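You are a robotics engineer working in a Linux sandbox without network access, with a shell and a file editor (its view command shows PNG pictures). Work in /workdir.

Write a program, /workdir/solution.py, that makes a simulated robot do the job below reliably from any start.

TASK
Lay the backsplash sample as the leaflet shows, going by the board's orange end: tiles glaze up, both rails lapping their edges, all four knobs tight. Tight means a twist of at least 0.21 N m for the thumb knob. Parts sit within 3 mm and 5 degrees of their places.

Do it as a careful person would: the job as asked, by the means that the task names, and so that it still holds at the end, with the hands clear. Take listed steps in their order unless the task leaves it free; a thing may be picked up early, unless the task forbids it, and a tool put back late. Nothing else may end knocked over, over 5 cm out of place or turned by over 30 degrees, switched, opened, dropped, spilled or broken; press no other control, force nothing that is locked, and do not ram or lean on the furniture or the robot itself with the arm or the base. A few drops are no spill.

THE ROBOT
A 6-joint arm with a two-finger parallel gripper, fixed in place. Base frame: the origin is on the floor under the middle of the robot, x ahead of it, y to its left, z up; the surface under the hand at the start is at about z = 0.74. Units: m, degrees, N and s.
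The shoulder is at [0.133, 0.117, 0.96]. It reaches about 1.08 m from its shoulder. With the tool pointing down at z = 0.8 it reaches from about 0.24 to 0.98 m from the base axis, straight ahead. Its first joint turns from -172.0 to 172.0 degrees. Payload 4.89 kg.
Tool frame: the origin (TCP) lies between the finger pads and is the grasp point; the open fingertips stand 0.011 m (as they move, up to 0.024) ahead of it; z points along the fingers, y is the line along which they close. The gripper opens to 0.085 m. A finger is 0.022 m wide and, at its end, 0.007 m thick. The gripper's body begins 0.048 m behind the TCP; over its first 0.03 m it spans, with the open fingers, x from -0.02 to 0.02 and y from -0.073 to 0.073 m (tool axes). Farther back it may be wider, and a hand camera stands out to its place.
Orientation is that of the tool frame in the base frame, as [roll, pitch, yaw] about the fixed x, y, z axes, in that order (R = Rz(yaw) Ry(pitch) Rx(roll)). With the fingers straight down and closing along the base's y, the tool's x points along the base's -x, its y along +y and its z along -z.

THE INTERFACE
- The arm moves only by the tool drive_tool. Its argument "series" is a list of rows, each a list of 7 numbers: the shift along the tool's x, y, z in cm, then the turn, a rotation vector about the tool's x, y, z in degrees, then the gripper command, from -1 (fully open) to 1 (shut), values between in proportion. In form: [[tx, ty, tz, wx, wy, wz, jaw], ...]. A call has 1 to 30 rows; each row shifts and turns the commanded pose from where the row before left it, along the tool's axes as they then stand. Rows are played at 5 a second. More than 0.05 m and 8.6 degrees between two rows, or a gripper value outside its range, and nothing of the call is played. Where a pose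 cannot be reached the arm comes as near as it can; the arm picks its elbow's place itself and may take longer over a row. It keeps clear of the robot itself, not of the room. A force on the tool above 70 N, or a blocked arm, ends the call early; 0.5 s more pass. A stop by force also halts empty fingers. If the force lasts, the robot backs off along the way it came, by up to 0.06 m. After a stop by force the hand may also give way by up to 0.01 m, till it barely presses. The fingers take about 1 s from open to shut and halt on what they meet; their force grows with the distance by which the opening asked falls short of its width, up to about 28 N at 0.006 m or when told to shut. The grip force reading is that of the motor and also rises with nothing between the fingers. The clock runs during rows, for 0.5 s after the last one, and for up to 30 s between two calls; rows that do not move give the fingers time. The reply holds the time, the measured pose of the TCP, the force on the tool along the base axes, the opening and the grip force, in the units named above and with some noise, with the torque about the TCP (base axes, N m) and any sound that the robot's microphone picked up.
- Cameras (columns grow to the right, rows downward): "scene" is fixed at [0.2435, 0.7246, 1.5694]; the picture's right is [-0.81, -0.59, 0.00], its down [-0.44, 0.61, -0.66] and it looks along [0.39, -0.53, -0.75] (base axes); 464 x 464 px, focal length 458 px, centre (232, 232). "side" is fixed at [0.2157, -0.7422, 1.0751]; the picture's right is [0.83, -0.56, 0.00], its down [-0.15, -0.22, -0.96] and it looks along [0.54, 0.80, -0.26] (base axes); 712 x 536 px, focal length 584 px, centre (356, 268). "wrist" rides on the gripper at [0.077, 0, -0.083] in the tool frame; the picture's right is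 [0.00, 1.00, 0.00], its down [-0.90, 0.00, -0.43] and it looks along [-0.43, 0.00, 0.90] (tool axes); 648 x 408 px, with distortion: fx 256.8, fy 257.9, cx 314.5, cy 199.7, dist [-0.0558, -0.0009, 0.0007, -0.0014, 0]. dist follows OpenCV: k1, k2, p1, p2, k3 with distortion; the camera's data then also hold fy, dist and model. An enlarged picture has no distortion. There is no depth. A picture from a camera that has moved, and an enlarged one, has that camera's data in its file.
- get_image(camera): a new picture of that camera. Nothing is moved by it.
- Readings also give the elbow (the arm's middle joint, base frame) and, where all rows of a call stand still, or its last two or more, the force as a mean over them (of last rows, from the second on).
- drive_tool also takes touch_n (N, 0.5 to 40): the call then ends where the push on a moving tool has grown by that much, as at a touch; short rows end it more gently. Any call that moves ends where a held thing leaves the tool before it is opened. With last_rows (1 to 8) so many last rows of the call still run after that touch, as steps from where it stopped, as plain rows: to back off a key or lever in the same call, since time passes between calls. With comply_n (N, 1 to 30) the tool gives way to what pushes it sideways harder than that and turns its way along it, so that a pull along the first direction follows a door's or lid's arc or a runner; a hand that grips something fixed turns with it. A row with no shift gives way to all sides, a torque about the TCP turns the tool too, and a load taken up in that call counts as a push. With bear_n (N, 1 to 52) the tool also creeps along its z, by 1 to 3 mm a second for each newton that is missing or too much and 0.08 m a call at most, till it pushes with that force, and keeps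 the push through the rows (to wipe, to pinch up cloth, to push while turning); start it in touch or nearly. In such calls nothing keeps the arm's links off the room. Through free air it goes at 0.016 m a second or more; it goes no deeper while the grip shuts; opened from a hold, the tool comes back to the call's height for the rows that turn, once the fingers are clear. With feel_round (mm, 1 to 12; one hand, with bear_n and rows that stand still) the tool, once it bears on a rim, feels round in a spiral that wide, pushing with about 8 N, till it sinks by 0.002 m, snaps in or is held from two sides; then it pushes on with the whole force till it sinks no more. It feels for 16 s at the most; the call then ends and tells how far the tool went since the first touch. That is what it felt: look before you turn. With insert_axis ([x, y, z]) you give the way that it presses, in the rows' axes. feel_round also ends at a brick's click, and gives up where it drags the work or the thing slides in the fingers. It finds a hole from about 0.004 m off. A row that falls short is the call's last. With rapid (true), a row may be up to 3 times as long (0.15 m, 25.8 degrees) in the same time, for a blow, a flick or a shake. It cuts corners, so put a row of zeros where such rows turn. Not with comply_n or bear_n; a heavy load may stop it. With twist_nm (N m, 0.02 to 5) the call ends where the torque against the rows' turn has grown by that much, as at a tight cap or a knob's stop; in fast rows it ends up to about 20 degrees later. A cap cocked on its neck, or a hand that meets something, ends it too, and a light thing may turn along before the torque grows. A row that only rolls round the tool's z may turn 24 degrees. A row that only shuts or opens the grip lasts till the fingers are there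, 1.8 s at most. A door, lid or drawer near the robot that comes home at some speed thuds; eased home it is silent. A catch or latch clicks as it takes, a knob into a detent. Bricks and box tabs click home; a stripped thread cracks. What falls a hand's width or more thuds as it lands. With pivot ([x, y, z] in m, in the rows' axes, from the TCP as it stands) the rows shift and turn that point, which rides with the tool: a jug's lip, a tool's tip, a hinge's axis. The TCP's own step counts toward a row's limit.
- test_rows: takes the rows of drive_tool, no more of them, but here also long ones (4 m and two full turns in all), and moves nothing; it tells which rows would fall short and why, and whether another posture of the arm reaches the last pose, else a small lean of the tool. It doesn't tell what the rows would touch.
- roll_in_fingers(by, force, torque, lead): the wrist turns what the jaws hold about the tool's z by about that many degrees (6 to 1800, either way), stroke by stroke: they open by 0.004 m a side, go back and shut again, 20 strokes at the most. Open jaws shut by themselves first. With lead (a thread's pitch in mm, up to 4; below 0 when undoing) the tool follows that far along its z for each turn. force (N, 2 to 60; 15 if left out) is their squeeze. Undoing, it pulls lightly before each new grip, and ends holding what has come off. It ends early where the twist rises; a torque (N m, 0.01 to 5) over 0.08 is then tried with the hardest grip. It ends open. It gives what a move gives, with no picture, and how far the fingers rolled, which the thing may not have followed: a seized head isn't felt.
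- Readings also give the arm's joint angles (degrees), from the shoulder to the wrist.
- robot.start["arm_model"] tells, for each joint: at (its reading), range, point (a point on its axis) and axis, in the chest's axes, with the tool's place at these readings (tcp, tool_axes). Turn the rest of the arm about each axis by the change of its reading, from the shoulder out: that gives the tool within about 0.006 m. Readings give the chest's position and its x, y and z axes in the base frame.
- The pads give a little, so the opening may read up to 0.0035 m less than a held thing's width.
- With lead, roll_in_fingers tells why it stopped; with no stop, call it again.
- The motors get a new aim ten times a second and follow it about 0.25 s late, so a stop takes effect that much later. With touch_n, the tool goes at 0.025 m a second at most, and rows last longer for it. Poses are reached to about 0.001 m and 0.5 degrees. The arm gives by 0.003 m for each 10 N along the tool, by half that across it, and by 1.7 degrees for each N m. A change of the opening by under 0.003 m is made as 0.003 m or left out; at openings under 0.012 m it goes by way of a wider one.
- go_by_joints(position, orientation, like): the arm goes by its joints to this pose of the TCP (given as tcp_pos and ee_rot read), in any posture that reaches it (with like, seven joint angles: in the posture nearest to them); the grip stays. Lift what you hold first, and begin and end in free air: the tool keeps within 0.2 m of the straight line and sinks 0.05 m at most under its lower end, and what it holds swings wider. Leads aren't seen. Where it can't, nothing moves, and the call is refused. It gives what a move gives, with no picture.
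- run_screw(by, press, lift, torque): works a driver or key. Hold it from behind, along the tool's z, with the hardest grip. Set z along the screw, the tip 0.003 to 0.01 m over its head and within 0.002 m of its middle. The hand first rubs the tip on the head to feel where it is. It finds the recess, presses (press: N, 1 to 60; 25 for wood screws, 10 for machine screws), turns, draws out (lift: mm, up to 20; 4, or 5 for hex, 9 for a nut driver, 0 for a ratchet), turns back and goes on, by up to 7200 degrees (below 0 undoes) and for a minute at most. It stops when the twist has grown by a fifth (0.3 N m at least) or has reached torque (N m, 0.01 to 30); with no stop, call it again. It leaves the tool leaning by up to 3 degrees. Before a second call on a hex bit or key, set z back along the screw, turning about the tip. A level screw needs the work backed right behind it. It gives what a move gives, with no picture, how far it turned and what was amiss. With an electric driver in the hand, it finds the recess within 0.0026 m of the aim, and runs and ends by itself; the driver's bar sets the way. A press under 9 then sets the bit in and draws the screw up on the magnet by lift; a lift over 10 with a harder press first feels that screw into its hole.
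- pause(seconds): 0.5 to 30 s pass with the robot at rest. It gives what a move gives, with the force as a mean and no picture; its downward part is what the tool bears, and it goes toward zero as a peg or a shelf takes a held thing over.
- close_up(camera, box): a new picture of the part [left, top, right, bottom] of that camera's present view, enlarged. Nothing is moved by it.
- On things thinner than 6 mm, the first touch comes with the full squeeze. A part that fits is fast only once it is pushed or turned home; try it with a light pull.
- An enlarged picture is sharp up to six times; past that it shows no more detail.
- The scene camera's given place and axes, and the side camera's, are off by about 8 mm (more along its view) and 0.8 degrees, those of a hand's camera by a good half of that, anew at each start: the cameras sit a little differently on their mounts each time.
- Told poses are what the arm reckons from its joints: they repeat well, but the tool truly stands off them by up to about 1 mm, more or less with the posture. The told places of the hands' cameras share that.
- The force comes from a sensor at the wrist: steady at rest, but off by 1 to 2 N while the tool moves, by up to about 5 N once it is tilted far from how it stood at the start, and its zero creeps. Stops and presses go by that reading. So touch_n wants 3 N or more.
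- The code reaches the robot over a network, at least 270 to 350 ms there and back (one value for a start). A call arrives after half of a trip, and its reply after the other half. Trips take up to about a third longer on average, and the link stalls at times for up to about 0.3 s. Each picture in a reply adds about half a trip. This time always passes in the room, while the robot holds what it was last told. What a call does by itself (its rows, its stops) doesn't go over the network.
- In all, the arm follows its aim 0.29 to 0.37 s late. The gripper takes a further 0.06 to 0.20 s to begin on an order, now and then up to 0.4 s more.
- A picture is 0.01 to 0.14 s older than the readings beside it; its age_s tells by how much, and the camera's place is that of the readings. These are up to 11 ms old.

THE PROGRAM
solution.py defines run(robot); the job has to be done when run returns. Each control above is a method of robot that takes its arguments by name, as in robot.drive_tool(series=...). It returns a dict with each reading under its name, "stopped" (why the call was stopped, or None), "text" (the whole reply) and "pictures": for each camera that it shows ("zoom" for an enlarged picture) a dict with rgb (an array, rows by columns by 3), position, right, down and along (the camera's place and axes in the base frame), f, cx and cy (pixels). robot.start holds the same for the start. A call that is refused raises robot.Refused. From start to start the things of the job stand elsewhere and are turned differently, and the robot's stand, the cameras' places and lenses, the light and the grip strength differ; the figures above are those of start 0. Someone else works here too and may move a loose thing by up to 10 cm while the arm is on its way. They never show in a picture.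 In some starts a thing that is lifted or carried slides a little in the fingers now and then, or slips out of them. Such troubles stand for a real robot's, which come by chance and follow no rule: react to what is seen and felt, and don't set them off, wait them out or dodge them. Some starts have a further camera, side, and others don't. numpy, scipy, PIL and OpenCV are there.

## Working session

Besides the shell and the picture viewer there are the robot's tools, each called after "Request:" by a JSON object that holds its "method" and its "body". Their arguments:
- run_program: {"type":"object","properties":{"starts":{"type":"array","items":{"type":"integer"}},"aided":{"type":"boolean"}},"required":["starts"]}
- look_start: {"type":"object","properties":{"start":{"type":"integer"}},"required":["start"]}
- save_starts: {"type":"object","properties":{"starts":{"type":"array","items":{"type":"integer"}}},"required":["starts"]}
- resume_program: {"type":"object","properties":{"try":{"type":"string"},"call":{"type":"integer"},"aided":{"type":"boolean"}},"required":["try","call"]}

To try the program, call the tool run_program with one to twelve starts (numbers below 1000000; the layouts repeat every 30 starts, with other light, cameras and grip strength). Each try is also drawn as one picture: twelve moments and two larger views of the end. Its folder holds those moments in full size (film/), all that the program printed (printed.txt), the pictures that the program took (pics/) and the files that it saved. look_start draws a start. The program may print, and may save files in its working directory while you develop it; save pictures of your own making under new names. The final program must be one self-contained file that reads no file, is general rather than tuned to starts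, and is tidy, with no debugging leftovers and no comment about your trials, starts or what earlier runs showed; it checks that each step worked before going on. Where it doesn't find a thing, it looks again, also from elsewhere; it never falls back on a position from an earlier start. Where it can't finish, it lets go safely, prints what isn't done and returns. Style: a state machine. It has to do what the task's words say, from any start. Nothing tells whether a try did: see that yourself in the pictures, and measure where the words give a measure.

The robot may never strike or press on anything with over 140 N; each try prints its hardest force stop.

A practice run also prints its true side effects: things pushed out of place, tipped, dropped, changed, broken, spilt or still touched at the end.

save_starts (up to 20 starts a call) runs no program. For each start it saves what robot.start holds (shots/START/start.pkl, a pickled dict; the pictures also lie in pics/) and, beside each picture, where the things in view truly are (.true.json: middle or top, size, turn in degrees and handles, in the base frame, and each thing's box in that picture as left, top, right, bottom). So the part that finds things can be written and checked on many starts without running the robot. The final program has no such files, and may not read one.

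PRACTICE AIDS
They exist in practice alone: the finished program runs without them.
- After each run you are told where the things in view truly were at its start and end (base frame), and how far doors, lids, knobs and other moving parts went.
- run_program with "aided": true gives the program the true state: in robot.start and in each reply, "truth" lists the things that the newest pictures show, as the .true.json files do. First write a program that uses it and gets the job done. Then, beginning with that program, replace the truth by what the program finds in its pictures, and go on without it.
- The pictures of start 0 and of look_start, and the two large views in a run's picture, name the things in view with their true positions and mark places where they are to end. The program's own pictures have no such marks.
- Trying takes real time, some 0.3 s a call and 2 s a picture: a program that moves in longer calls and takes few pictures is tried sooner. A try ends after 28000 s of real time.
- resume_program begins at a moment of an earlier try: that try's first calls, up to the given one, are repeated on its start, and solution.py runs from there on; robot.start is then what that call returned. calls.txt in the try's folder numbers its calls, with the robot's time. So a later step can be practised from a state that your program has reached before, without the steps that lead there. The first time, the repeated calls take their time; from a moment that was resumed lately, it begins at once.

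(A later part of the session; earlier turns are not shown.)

View /tmp/m_scene0.png

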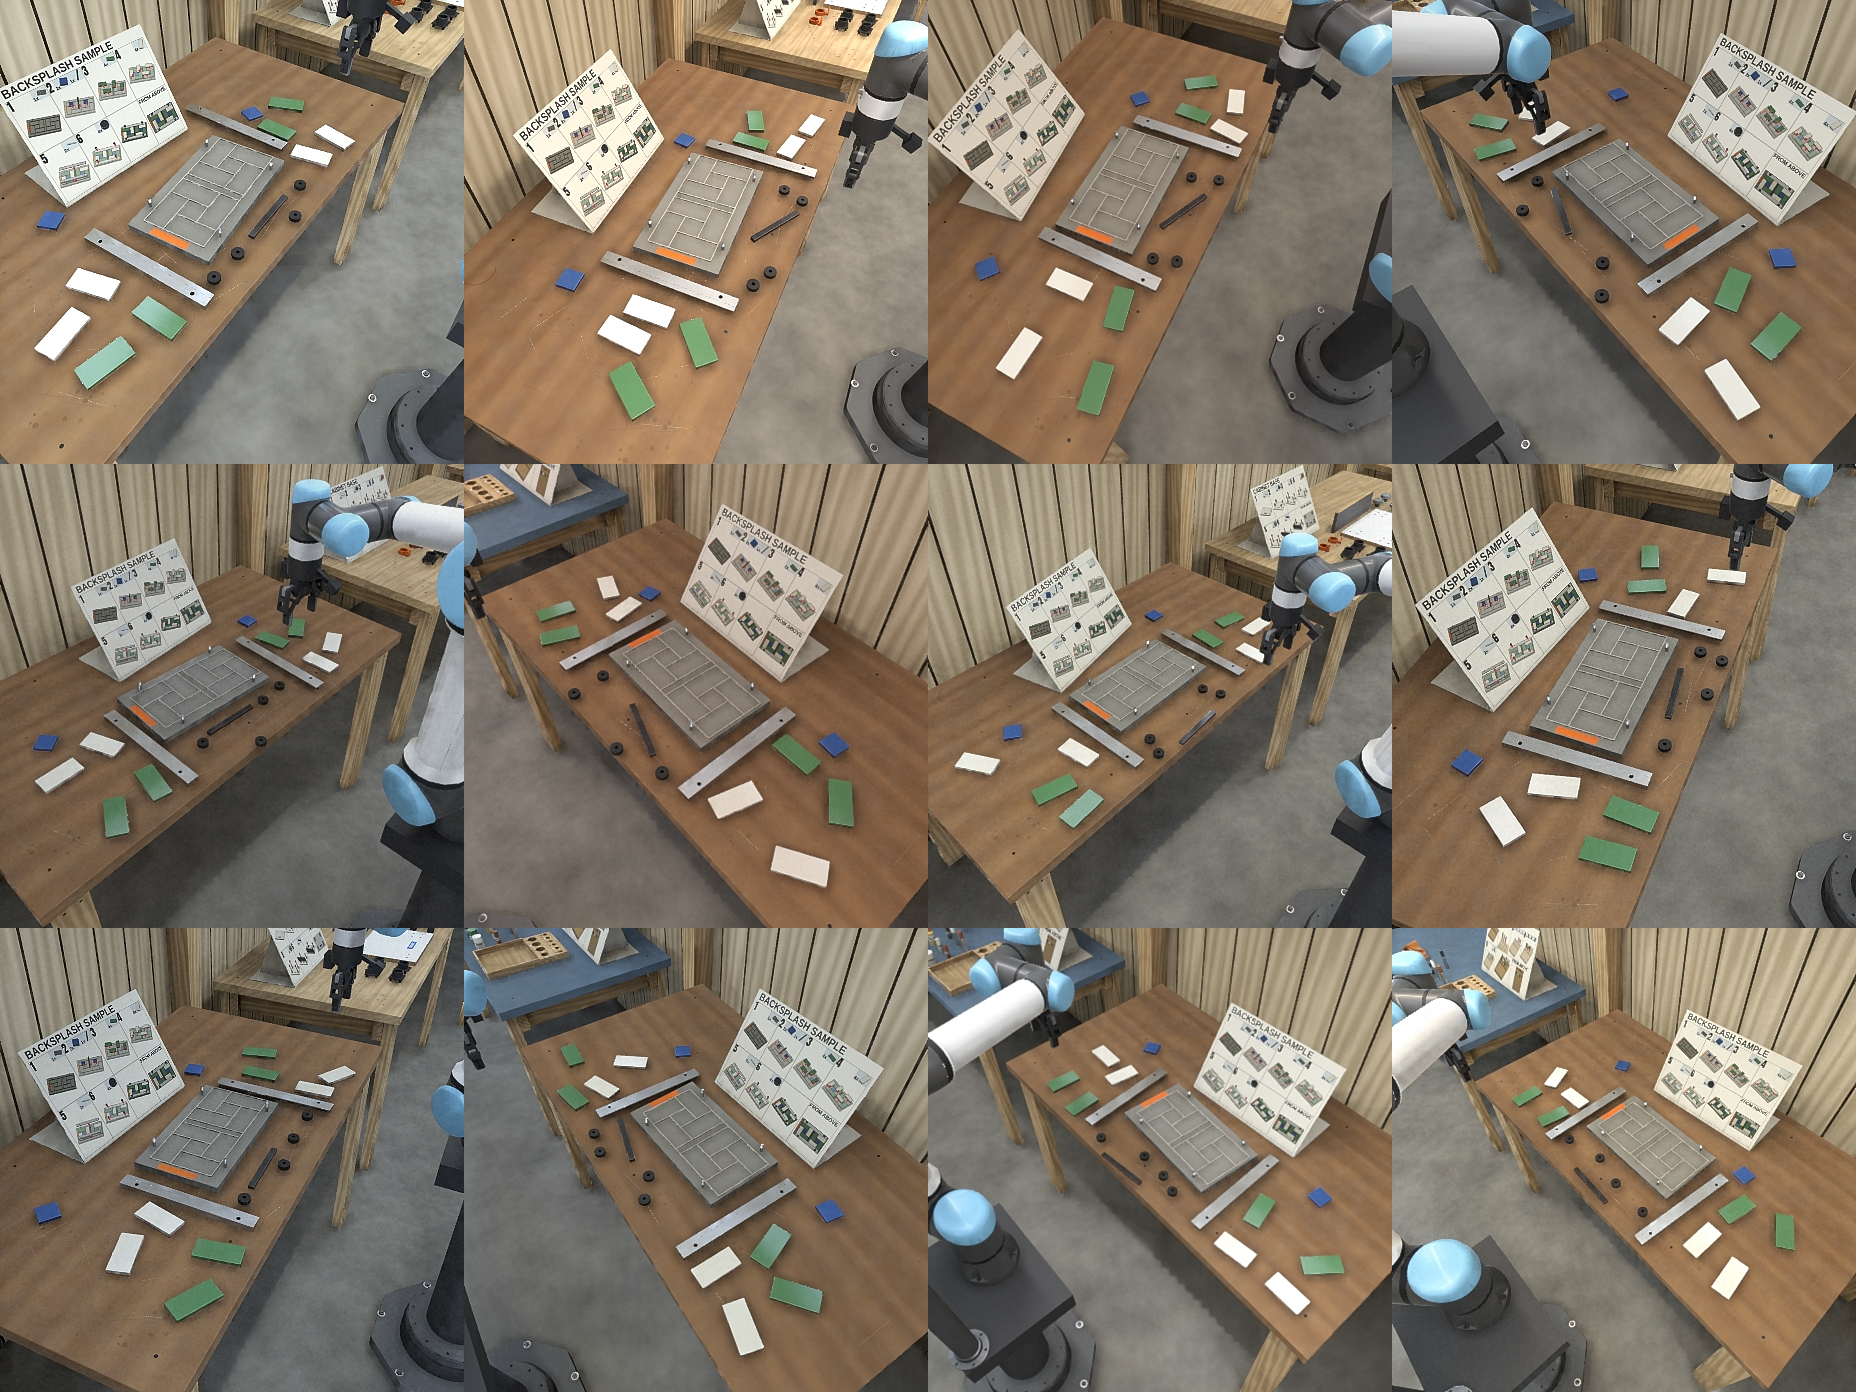

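View /tmp/m_wrist0.png

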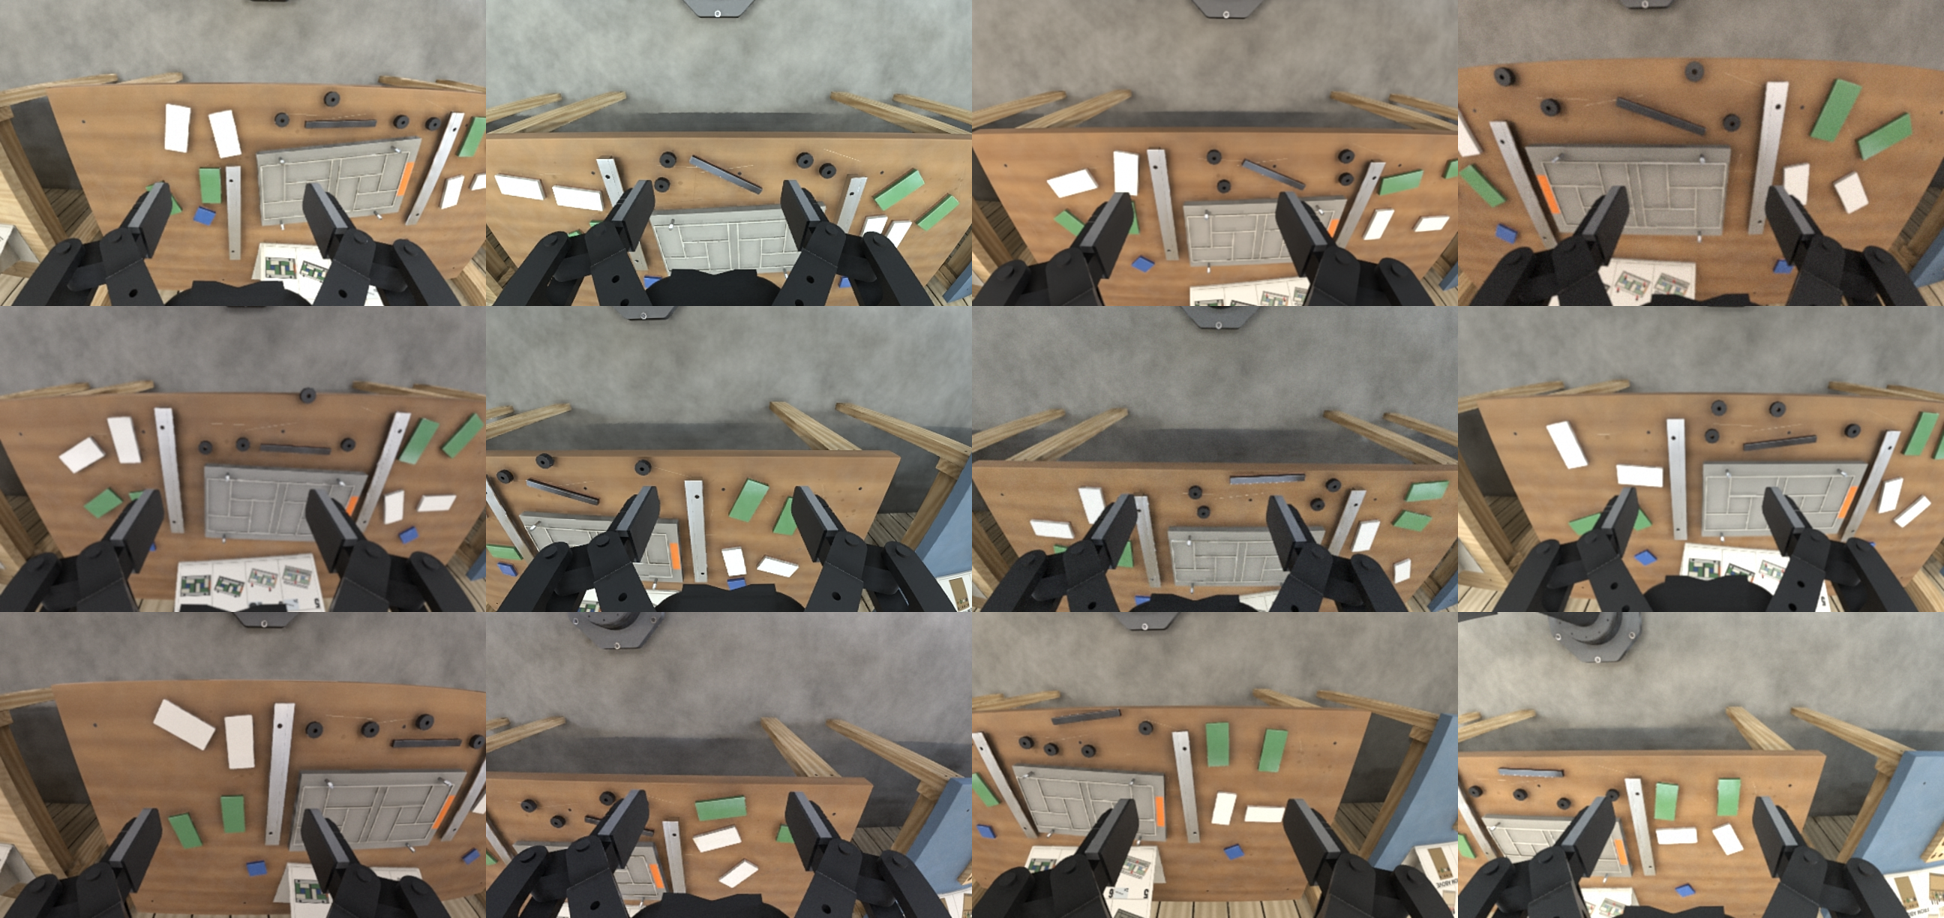

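```bash
cd /workdir; mkdir -p dev; cat > solution.py <<'E'
import numpy as np, pickle
from PIL import Image
from scipy.spatial.transform import Rotation as Rot
def run(robot):
    def sv(r,n):
        for c,p in r['pictures'].items():
            print(n,c,{a:(b if a!='rgb' else b.shape) for a,b in p.items()})
    r=robot.close_up(camera='side',box=[400,140,590,310]); sv(r,'a'); print(r['text'])
    r=robot.close_up(camera='scene',box=[0,20,200,220]); sv(r,'b')
    r=robot.close_up(camera='scene',box=[0,70,100,170]); sv(r,'b')
    r=robot.close_up(camera='scene',box=[100,40,200,140]); sv(r,'b')
    r=robot.close_up(camera='scene',box=[50,110,150,210]); sv(r,'b')
    r=robot.close_up(camera='scene',box=[120,120,300,280]); sv(r,'b')
    r=robot.close_up(camera='side',box=[330,330,500,440]); sv(r,'b')
    r=robot.close_up(camera='side',box=[230,270,380,370]); sv(r,'b')
    r=robot.close_up(camera='side',box=[400,270,600,380]); sv(r,'b')
    r=robot.drive_tool(series=[[0,0,0,0,0,0,-1]]); sv(r,'c'); print(r['text']); print(r.keys())
    r=robot.go_by_joints(position=[0.80,0.09,1.0],orientation=[180,0,180]); print(r['text'])
    r=robot.get_image(camera='wrist'); sv(r,'d'); print(r['text'])
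    r=robot.close_up(camera='wrist',box=[0,0,648,408]); sv(r,'e')
    r=robot.close_up(camera='wrist',box=[200,50,430,250]); sv(r,'e')
E
```

```text
(no output)
```

Request:
{"method": "run_program", "body": {"starts": [0], "aided": true}}

```text
start 0: the program ran to its end; ended at 8 s after 14 calls; force stops 0; side effects: none; picture: runs/002_start0/film.png
truly, at the start (base frame, m): tile sample board middle [0.78, 0.091, 0.764], turned -84.0 degrees; black liner tile middle [0.619, 0.07, 0.746], turned 2.0 degrees; blue square tile middle [1.034, 0.387, 0.746], turned 115.0 degrees; green long tile middle [0.645, 0.433, 0.746], turned 1.0 degrees; green long tile middle [0.664, 0.563, 0.746], turned -102.0 degrees; white long tile middle [0.814, 0.455, 0.746], turned 17.0 degrees; white long tile middle [0.776, 0.569, 0.746], turned 97.0 degrees; blue square tile middle [0.887, -0.248, 0.746], turned -115.0 degrees; white long tile middle [0.647, -0.184, 0.746], turned 12.0 degrees; white long tile middle [0.634, -0.29, 0.746], turned 170.0 degrees; green long tile middle [0.785, -0.225, 0.746], turned 0.0 degrees; green long tile middle [0.829, -0.35, 0.746], turned -158.0 degrees; edge rail middle [0.755, 0.354, 0.748], turned -177.0 degrees; edge rail middle [0.894, -0.165, 0.748], turned 1.0 degrees; thumb knob middle [0.614, 0.292, 0.748], turned -99.0 degrees; thumb knob middle [0.611, 0.209, 0.748], turned -170.0 degrees
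truly, at the end (base frame, m): tile sample board middle [0.78, 0.091, 0.764], turned -84.0 degrees; black liner tile middle [0.619, 0.07, 0.746], turned 2.0 degrees; blue square tile middle [1.034, 0.387, 0.746], turned 115.0 degrees; green long tile middle [0.645, 0.433, 0.746], turned 1.0 degrees; green long tile middle [0.664, 0.563, 0.746], turned -102.0 degrees; white long tile middle [0.814, 0.455, 0.746], turned 17.0 degrees; white long tile middle [0.776, 0.569, 0.746], turned 97.0 degrees; blue square tile middle [0.887, -0.248, 0.746], turned -115.0 degrees; white long tile middle [0.647, -0.184, 0.746], turned 12.0 degrees; white long tile middle [0.634, -0.29, 0.746], turned 170.0 degrees; green long tile middle [0.785, -0.225, 0.746], turned 0.0 degrees; green long tile middle [0.829, -0.35, 0.746], turned -158.0 degrees; edge rail middle [0.755, 0.354, 0.748], turned -177.0 degrees; edge rail middle [0.894, -0.165, 0.748], turned 1.0 degrees; thumb knob middle [0.614, 0.292, 0.748], turned -99.0 degrees; thumb knob middle [0.611, 0.209, 0.748], turned -170.0 degrees
.7422,  1.0751]), 'right': array([ 0.826 , -0.5636,  0.    ]), 'down': array([-0.1489, -0.2183, -0.9645]), 'along': array([ 0.5436,  0.7967, -0.2642]), 'f': 2771.6, 'cx': 598.1, 'cy': 21.2, 'age_s': 0.028, 'rgb': (536, 712, 3)}
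b zoom {'position': array([ 0.2157, -0.7422,  1.0751]), 'right': array([ 0.826 , -0.5636,  0.    ]), 'down': array([-0.1489, -0.2183, -0.9645]), 'along': array([ 0.5436,  0.7967, -0.2642]), 'f': 2078.7, 'cx': -156.6, 'cy': 65.1, 'age_s': 0.046, 'rgb': (536, 712, 3)}
time_s: 5.0
tcp_pos: [0.5712, -0.1587, 1.062]
ee_rot: [-180.0, 0.0, -179.9]
contact_force: [0.2, 0.1, -0.1]
mean force: [0.07, -0.14, -0.02]
wrist_torque: [-0.02, 0.03, 0.0]
width: 0.0853
finger_force: 0.0
joint angles: [-31.7, 4.7, 0.0, 97.0, 101.7, 90.0, -31.8]
elbow: [0.0929, -0.0118, 1.3842]
joints allow a turn about the tool's z of: [200.0, -140.0]
chest position: [0.0001, 0.0, 0.9597]
chest axes: [[1.0, 0.0, 0.0], [0.0, 1.0, 0.0], [0.0, 0.0, 1.0]]
dict_keys(['stopped', 'text', 'time_s', 'tcp_pos', 'ee_rot', 'contact_force', 'mean force', 'wrist_torque', 'width', 'finger_force', 'joint angles', 'elbow', "joints allow a turn about the tool's z of", 'chest position', 'chest axes', 'truth', 'pictures'])
time_s: 6.8
tcp_pos: [0.8002, 0.0906, 1.0001]
ee_rot: [-179.8, -0.3, -179.9]
contact_force: [0.3, -0.1, -0.2]
wrist_torque: [0.01, 0.02, -0.01]
width: 0.0853
finger_force: 0.0
joint angles: [-3.3, 35.7, 0.0, 63.5, 98.9, 90.2, -3.4]
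elbow: [0.3082, -0.007, 1.3051]
chest position: [0.0002, 0.0001, 0.9597]
chest axes: [[1.0, 0.0003, 0.0], [-0.0003, 1.0, 0.0], [0.0, 0.0, 1.0]]
d wrist {'position': array([0.7236, 0.0904, 1.0833]), 'right': array([-1.2e-03,  1.0e+00,  1.0e-04]), 'down': array([0.9038, 0.0011, 0.428 ]), 'along': array([ 4.280e-01,  6.000e-04, -9.038e-01]), 'f': 256.8, 'cx': 314.5, 'cy': 199.7, 'fy': 257.9, 'dist': array([-0.0558, -0.0009,  0.0007, -0.0014,  0.    ]), 'model': 'radial', 'age_s': 0.016, 'rgb': (408, 648, 3)}
taken
e zoom {'position': array([0.7236, 0.0902, 1.0833]), 'right': array([-1.e-03,  1.e+00,  6.e-04]), 'down': array([9.034e-01, 7.000e-04, 4.287e-01]), 'along': array([ 4.287e-01,  9.000e-04, -9.034e-01]), 'f': 193.6, 'cx': 298.2, 'cy': 200.6, 'age_s': 0.021, 'rgb': (411, 648, 3)}
e zoom {'position': array([0.7236, 0.0902, 1.0833]), 'right': array([-1.3e-03,  1.0e+00,  5.0e-04]), 'down': array([0.9034, 0.001 , 0.4288]), 'along': array([ 0.4288,  0.001 , -0.9034]), 'f': 513.7, 'cx': 322.1, 'cy': 308.9, 'age_s': 0.043, 'rgb': (411, 648, 3)}
```

Request:
{"method": "save_starts", "body": {"starts": [20,21,22,23,24,25,26,27,28,29]}}

```text
shots/20: start.pkl, pics/000_scene.true.json, pics/000_wrist.true.json, pics/000_side.true.json
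shots/21: start.pkl, pics/000_scene.true.json, pics/000_wrist.true.json, pics/000_side.true.json
shots/22: start.pkl, pics/000_scene.true.json, pics/000_wrist.true.json, pics/000_side.true.json
shots/23: start.pkl, pics/000_scene.true.json, pics/000_wrist.true.json, pics/000_side.true.json
shots/24: start.pkl, pics/000_scene.true.json, pics/000_wrist.true.json, pics/000_side.true.json
shots/25: start.pkl, pics/000_scene.true.json, pics/000_wrist.true.json, pics/000_side.true.json
shots/26: start.pkl, pics/000_scene.true.json, pics/000_wrist.true.json, pics/000_side.true.json
shots/27: start.pkl, pics/000_scene.true.json, pics/000_wrist.true.json, pics/000_side.true.json
shots/28: start.pkl, pics/000_scene.true.json, pics/000_wrist.true.json, pics/000_side.true.json
shots/29: start.pkl, pics/000_scene.true.json, pics/000_wrist.true.json, pics/000_side.true.json
```

```bash
cd /workdir; ls -R runs/002_start0 | head -60; cat runs/002_start0/calls.txt; head -c 1500 runs/002_start0/printed.txt
```

```text
runs/002_start0:
calls.txt
film
film.png
pics
printed.txt
solution.py

runs/002_start0/film:
00_0s.png
01_0s.png
02_0s.png
03_5s.png
04_5s.png
05_5s.png
06_5s.png
07_5s.png
08_5s.png
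09_8s.png
10_8s.png
11_8s.png

runs/002_start0/pics:
000_scene.json
000_scene.png
000_side.json
000_side.png
000_wrist.json
000_wrist.png
001_zoom.json
001_zoom.png
002_zoom.json
002_zoom.png
003_zoom.json
003_zoom.png
004_zoom.json
004_zoom.png
005_zoom.json
005_zoom.png
006_zoom.json
006_zoom.png
007_zoom.json
007_zoom.png
008_zoom.json
008_zoom.png
009_zoom.json
009_zoom.png
013_wrist.json
013_wrist.png
014_zoom.json
014_zoom.png
015_zoom.json
015_zoom.png
1 0.2 s close_up
2 0.6 s close_up
3 1.1 s close_up
4 1.5 s close_up
5 2.0 s close_up
6 2.4 s close_up
7 2.8 s close_up
8 3.3 s close_up
9 3.7 s close_up
10 5.0 s drive_tool
11 6.8 s go_by_joints
12 7.1 s get_image
13 7.6 s close_up
14 8.0 s close_up
a zoom {'position': array([ 0.2157, -0.7422,  1.0751]), 'right': array([ 0.826 , -0.5636,  0.    ]), 'down': array([-0.1489, -0.2183, -0.9645]), 'along': array([ 0.5436,  0.7967, -0.2642]), 'f': 1841.0, 'cx': -82.3, 'cy': 403.6, 'age_s': 0.048, 'rgb': (536, 712, 3)}
3.15 times; it has an f, cx and cy of its own
b zoom {'position': array([0.2435, 0.7246, 1.5694]), 'right': array([-0.8094, -0.5872,  0.    ]), 'down': array([-0.4422,  0.6096, -0.6578]), 'along': array([ 0.3863, -0.5325, -0.7532]), 'f': 1062.5, 'cx': 538.2, 'cy': 491.8, 'age_s': 0.037, 'rgb': (464, 464, 3)}
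b zoom {'position': array([0.2435, 0.7246, 1.5694]), 'right': array([-0.8094, -0.5872,  0.    ]), 'down': array([-0.4422,  0.6096, -0.6578]), 'along': array([ 0.3863, -0.5325, -0.7532]), 'f': 2124.9, 'cx': 1076.5, 'cy': 751.7, 'age_s': 0.045, 'rgb': (464, 464, 3)}
b zoom {'position': array([0.2435, 0.7246, 1.5694]), 'right': array([-0.8094, -0.5872,  0.    ]), 'down': array([-0.4422,  0.6096, -0.6578]), 'along': array([ 0.3863, -0.5325, -0.7532]), 'f': 2124.9, 'cx': 612.5, 'cy': 890.9, 'age_s': 0.02, 'rgb': (464, 464, 3)}
b zoom {'position': array([0.2435, 0.7246, 1.5694]), 'right': array([-0.8094, -0.5872,  0.    ]), 'down': array([-0.4422,  0.6096, -0.6578]), 'along': array([ 0.3863, -0.5325, -0.7532]), 'f': 2124.9, 'cx': 844.5, 'cy': 566.1, 'age_s': 0.038, 'rgb': (464, 464, 3)}
b zoom {'position': array([0.2435, 0.7246, 1.5694]), 'right': array([-0.8094, -0.5872,  0.    ]), 'down': array([-0.4422,  0.6096, 
```

View /workdir/runs/002_start0/film.png

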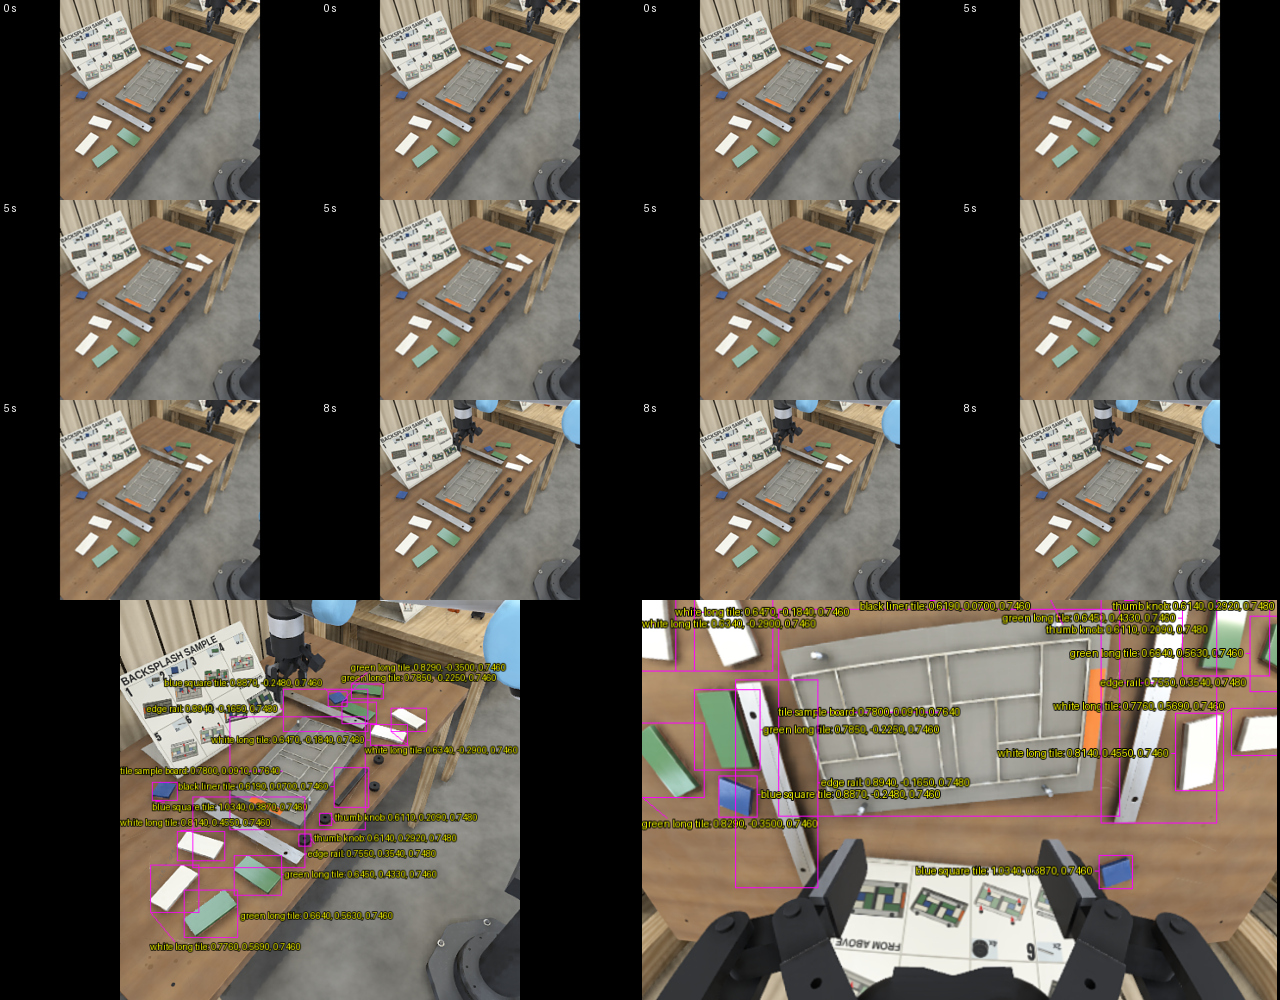

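View /workdir/runs/002_start0/pics/001_zoom.png

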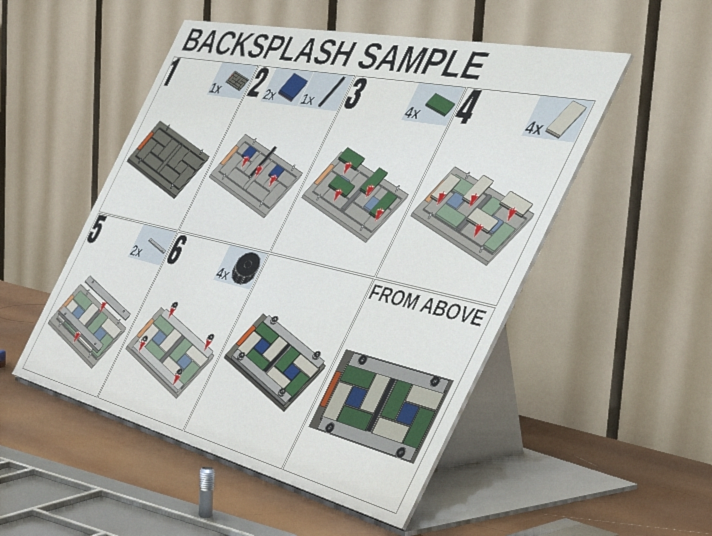

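```bash
cd /workdir; cat > dev/mont.py <<'E'
import sys
from PIL import Image
def mont(files,out,cols,sc=1.0):
    ims=[Image.open(f).convert('RGB') for f in files]
    ims=[i.resize((int(i.width*sc),int(i.height*sc)),Image.LANCZOS) for i in ims]
    w=max(i.width for i in ims);h=max(i.height for i in ims)
    M=Image.new('RGB',(w*cols,h*((len(ims)+cols-1)//cols)))
    for k,i in enumerate(ims): M.paste(i,(k%cols*w,k//cols*h))
    M.save(out)
if __name__=='__main__':
    mont(sys.argv[4:],sys.argv[1],int(sys.argv[2]),float(sys.argv[3]))
E
P=runs/002_start0/pics; python3 dev/mont.py /tmp/m.png 2 1.3 $P/003_zoom.png $P/004_zoom.png $P/005_zoom.png $P/006_zoom.png;  python3 dev/mont.py /tmp/m2.png 2 1 $P/007_zoom.png $P/008_zoom.png $P/009_zoom.png $P/015_zoom.png
```

```text
(no output)
```

View /tmp/m.png

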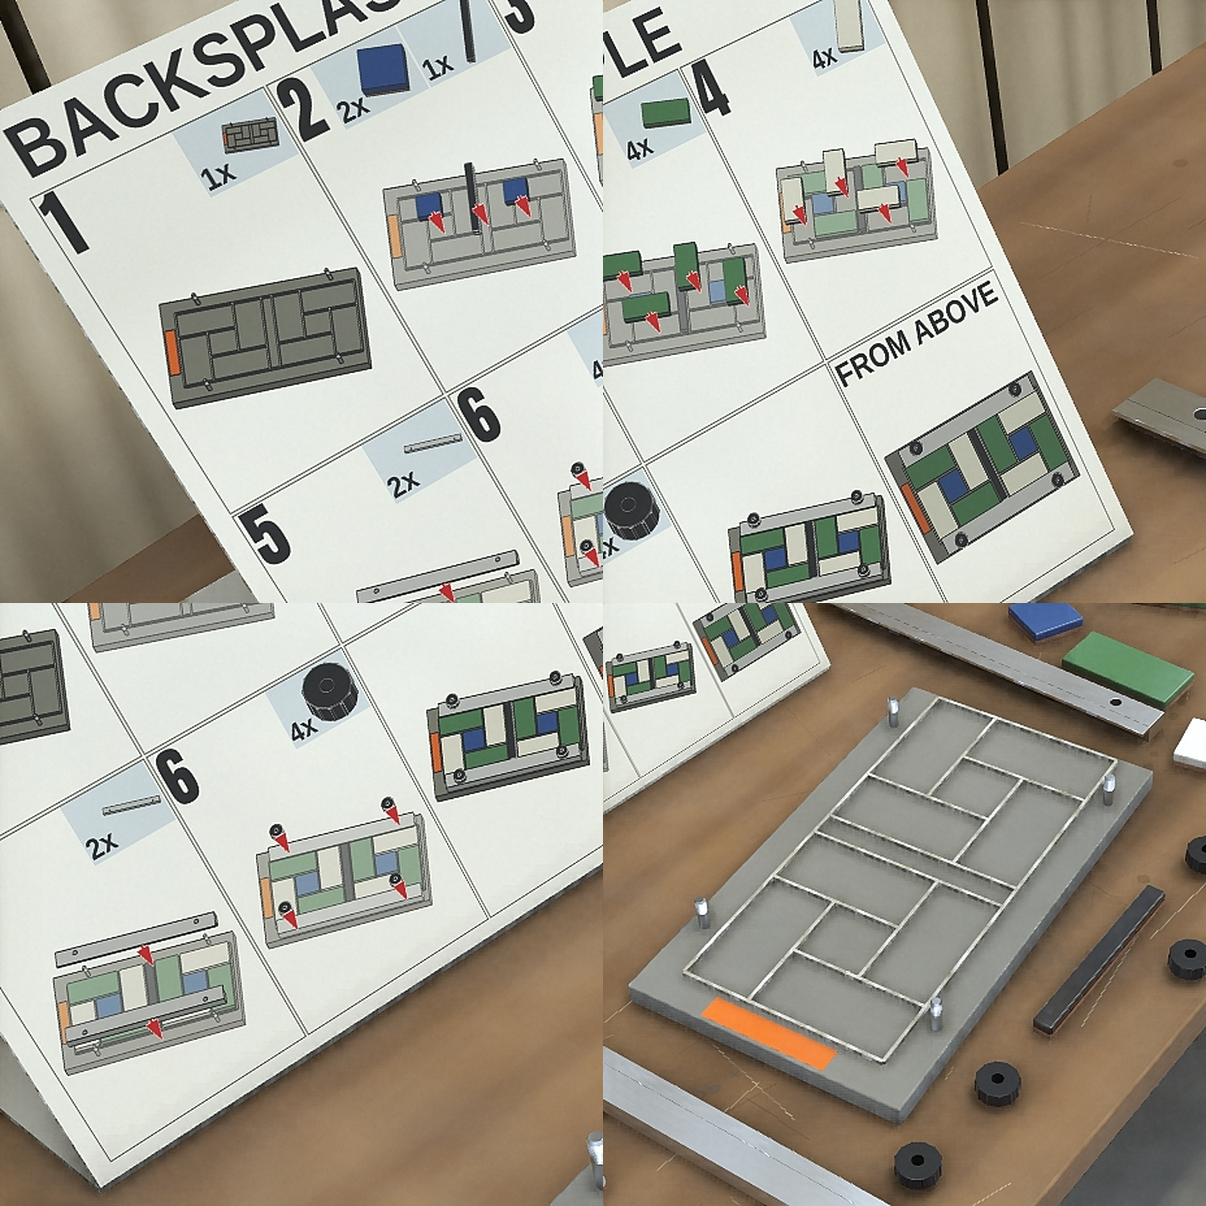

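View /tmp/m2.png

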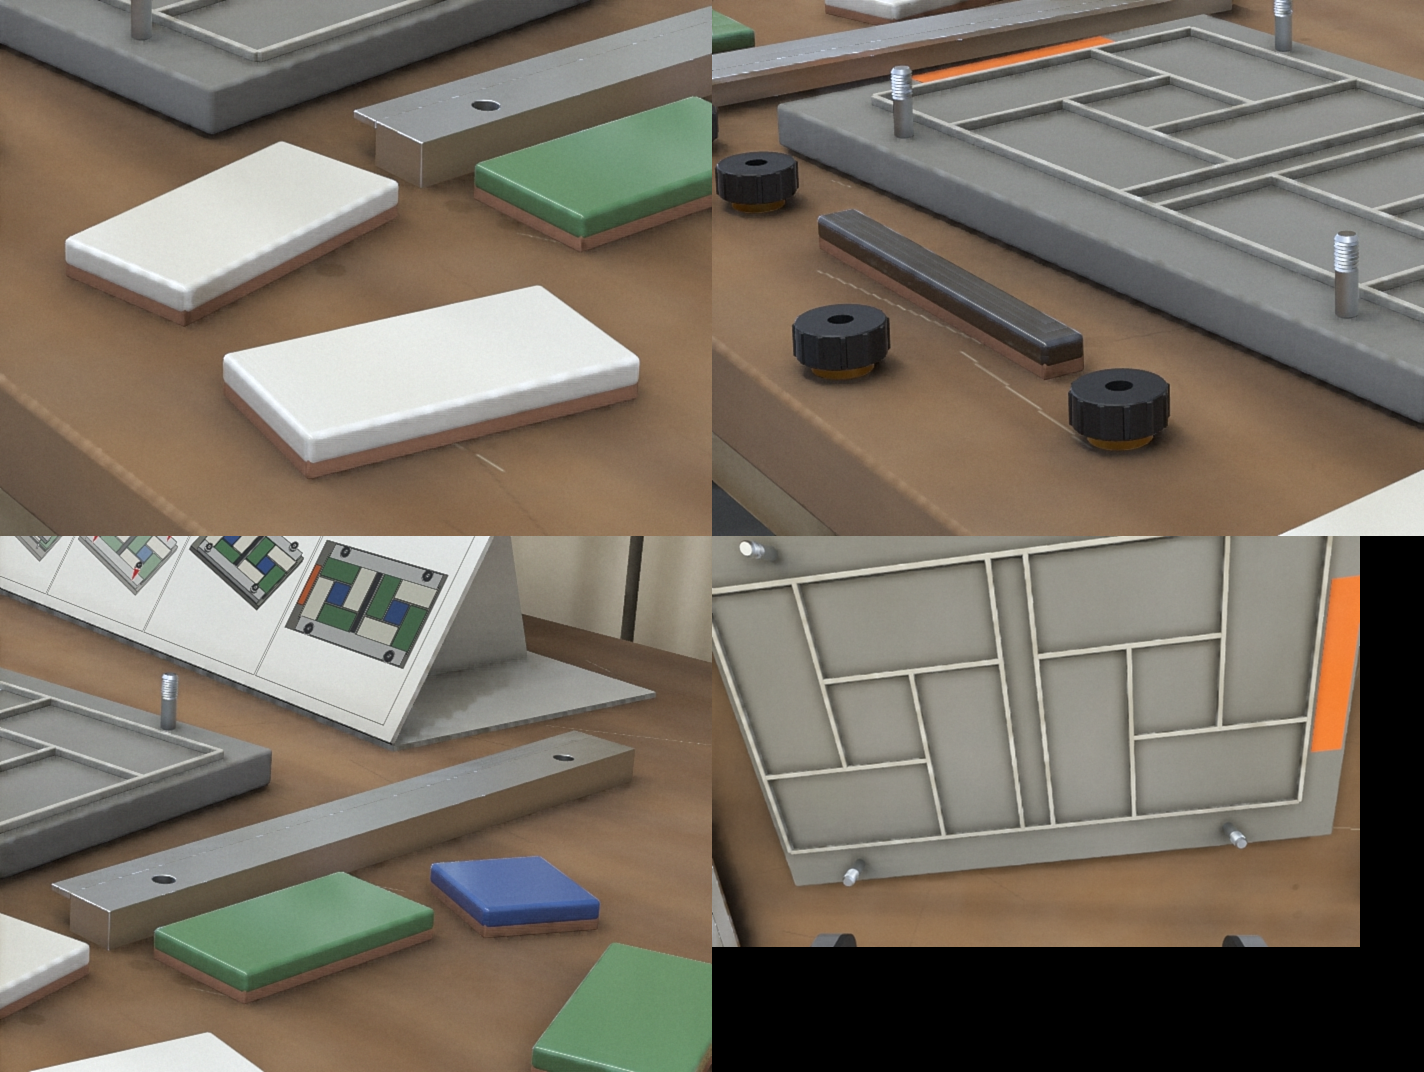

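```bash
cd /workdir; cat > dev/truth.py <<'E'
import json,glob,numpy as np,pickle
def truth(s):
    th={}
    for f in glob.glob(f'/workdir/shots/{s}/pics/*.true.json'):
        for t in json.load(open(f))['things']:
            th[(t['name'],tuple(t['centre']))]=t
    return [th[k] for k in sorted(th)]
def start(s): return pickle.load(open(f'/workdir/shots/{s}/start.pkl','rb'))
E
cat > /tmp/a.py <<'E'
import sys; sys.path.insert(0,'/workdir/dev')
from truth import *
for s in range(30):
    T=truth(s); d=start(s)
    b=[t for t in T if 'board' in t['name']][0]
    y=np.radians(b['yaw']); u=np.array([np.cos(y),np.sin(y)]); v=np.array([-u[1],u[0]])
    st=max(np.linalg.norm(np.array(b['centre'][:2])+a*0.14*u+c*0.098*v-[0.06,0]) for a in(-1,1) for c in(-1,1))
    far=[]
    for t in T:
        p=np.array(t['centre'][:2])-[0.06,0]; r=np.linalg.norm(p)
        if r>0.90: far.append(f"{t['name'][:5]} {r:.3f} rel{(t['yaw']-np.degrees(np.arctan2(p[1],p[0]))+90)%180-90:.0f}")
    print(s,len(T),b['centre'][:2],b['yaw'],'stud %.3f'%st,far,set(t['tilt'] for t in T),set(t['foot_top_z'][0] for t in T),'side' in d['pictures'],d['pictures']['wrist']['f'],d['pictures']['scene']['f'], d['arm_model']['point'][0])
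print(set((t['name'],tuple(t['size'])) for s in range(30) for t in truth(s)))
E
python3 /tmp/a.py; python3 dev/mont.py /tmp/m.png 5 0.8 $(for s in $(seq 12 29); do echo shots/$s/pics/000_scene.png; done)
```

```text
0 16 [0.78, 0.091] -84.0 stud 0.838 ['blue  1.048 rel-87', 'white 0.915 rel59'] {0} {0.74} True 256.8 458.0 [0.06, 0.0, 0.0]
1 16 [0.813, 0.053] -86.0 stud 0.864 ['blue  0.945 rel-86', 'blue  1.016 rel73'] {0} {0.74} True 256.8 430.3 [0.06, 0.0, 0.0]
2 16 [0.816, 0.045] -88.0 stud 0.870 ['blue  0.925 rel68', 'blue  1.036 rel-62', 'white 0.935 rel51'] {0} {0.74} True 256.8 426.7 [0.06, 0.0, 0.0]
3 16 [0.699, 0.086] 89.0 stud 0.773 ['blue  1.008 rel56'] {0} {0.74} True 256.8 480.7 [0.06, 0.0, 0.0]
4 16 [0.818, 0.062] -94.0 stud 0.887 ['blue  0.999 rel10', 'blue  0.954 rel20', 'white 0.912 rel56'] {0} {0.74} True 256.8 517.5 [0.06, 0.0, 0.0]
5 16 [0.855, 0.055] -92.0 stud 0.918 ['blue  0.976 rel12', 'blue  1.021 rel-11', 'green 0.917 rel66', 'white 0.921 rel-14', 'white 0.996 rel37'] {0} {0.74} True 256.8 465.8 [0.06, 0.0, 0.0]
6 16 [0.86, 0.049] -90.0 stud 0.918 ['blue  1.018 rel-61', 'blue  1.057 rel11', 'green 0.907 rel-73', 'white 1.057 rel-5'] {0} {0.74} True 256.8 496.6 [0.06, 0.0, 0.0]
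7 16 [0.797, 0.057] -90.0 stud 0.858 ['blue  1.008 rel57', 'blue  1.000 rel-39', 'green 0.930 rel-40', 'white 0.925 rel-64'] {0} {0.74} True 256.8 635.5 [0.06, 0.0, 0.0]
8 16 [0.723, 0.192] -89.0 stud 0.829 ['blue  1.051 rel16'] {0} {0.74} True 256.8 600.1 [0.06, 0.0, 0.0]
9 16 [0.829, 0.154] -86.0 stud 0.908 ['blue  0.930 rel-86', 'blue  1.055 rel-56', 'green 0.920 rel36', 'white 0.937 rel-75'] {0} {0.74} True 256.8 426.5 [0.06, 0.0, 0.0]
10 16 [0.745, -0.003] -94.0 stud 0.803 ['blue  0.908 rel22', 'blue  0.951 rel-87'] {0} {0.74} True 256.8 503.8 [0.06, 0.0, 0.0]
11 16 [0.723, 0.097] -90.0 stud 0.797 ['blue  0.972 rel-90'] {0} {0.74} True 256.8 363.9 [0.06, 0.0, 0.0]
12 16 [0.842, 0.004] -87.0 stud 0.897 ['blue  0.953 rel55', 'blue  1.047 rel72', 'white 0.999 rel15'] {0} {0.74} True 256.8 637.4 [0.06, 0.0, 0.0]
13 16 [0.714, 0.144] -83.0 stud 0.791 ['blue  0.989 rel87', 'white 0.939 rel37'] {0} {0.74} True 256.8 439.5 [0.06, 0.0, 0.0]
14 16 [0.726, -0.004] -93.0 stud 0.782 ['blue  0.938 rel44'] {0} {0.74} True 256.8 461.5 [0.06, 0.0, 0.0]
15 16 [0.759, 0.157] -97.0 stud 0.861 ['blue  0.966 rel57'] {0} {0.74} True 256.8 446.2 [0.06, 0.0, 0.0]
16 16 [0.665, 0.094] -90.0 stud 0.741 ['blue  0.923 rel-81', 'white 0.905 rel33'] {0} {0.74} True 256.8 452.2 [0.06, 0.0, 0.0]
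17 16 [0.698, 0.21] -93.0 stud 0.819 ['blue  0.994 rel74', 'white 0.998 rel18'] {0} {0.74} True 256.8 418.6 [0.06, 0.0, 0.0]
18 16 [0.779, 0.157] -88.0 stud 0.866 ['blue  1.038 rel-83', 'green 0.963 rel-36', 'white 0.962 rel-23'] {0} {0.74} True 256.8 440.4 [0.06, 0.0, 0.0]
19 16 [0.854, 0.068] -90.0 stud 0.916 ['blue  0.968 rel87', 'blue  1.031 rel6', 'white 0.977 rel63'] {0} {0.74} True 256.8 462.4 [0.06, 0.0, 0.0]
20 16 [0.719, 0.044] -84.0 stud 0.776 ['blue  0.944 rel-67'] {0} {0.74} True 256.8 418.9 [0.06, 0.0, 0.0]
21 16 [0.742, 0.11] -91.0 stud 0.821 ['blue  0.996 rel-56', 'blue  0.950 rel-63', 'white 0.971 rel-63'] {0} {0.74} True 256.8 429.9 [0.06, 0.0, 0.0]
22 16 [0.878, 0.139] -92.0 stud 0.961 ['blue  0.915 rel-48', 'blue  1.039 rel75', 'green 0.946 rel-75', 'white 0.971 rel-62', 'white 0.903 rel-28'] {0} {0.74} True 256.8 455.3 [0.06, 0.0, 0.0]
23 16 [0.719, 0.061] -91.0 stud 0.785 ['blue  0.914 rel31'] {0} {0.74} True 256.8 605.0 [0.06, 0.0, 0.0]
24 16 [0.761, 0.104] -90.0 stud 0.835 ['blue  0.951 rel-26', 'white 0.930 rel29'] {0} {0.74} True 256.8 473.0 [0.06, 0.0, 0.0]
25 16 [0.787, 0.094] -92.0 stud 0.861 ['blue  1.040 rel56', 'blue  0.996 rel37', 'green 0.923 rel74', 'white 1.005 rel70'] {0} {0.74} True 256.8 363.7 [0.06, 0.0, 0.0]
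26 16 [0.656, 0.115] -91.0 stud 0.741 ['blue  0.929 rel-35', 'white 0.958 rel-31'] {0} {0.74} True 256.8 493.1 [0.06, 0.0, 0.0]
27 16 [0.765, -0.006] -95.0 stud 0.824 ['blue  0.933 rel17', 'blue  0.976 rel41'] {0} {0.74} True 256.8 423.7 [0.06, 0.0, 0.0]
28 16 [0.732, -0.006] -86.0 stud 0.792 ['blue  0.916 rel24', 'blue  0.926 rel-55', 'green 0.919 rel43'] {0} {0.74} True 256.8 435.4 [0.06, 0.0, 0.0]
29 16 [0.774, 0.193] -97.0 stud 0.888 ['blue  0.964 rel71', 'white 1.004 rel-32'] {0} {0.74} True 256.8 429.6 [0.06, 0.0, 0.0]
{('edge rail', (0.34, 0.034, 0.017)), ('tile sample board', (0.386, 0.224, 0.048)), ('white long tile', (0.105, 0.05, 0.013)), ('green long tile', (0.105, 0.05, 0.013)), ('blue square tile', (0.05, 0.05, 0.013)), ('black liner tile', (0.016, 0.16, 0.013)), ('thumb knob', (0.03, 0.03, 0.017))}
```

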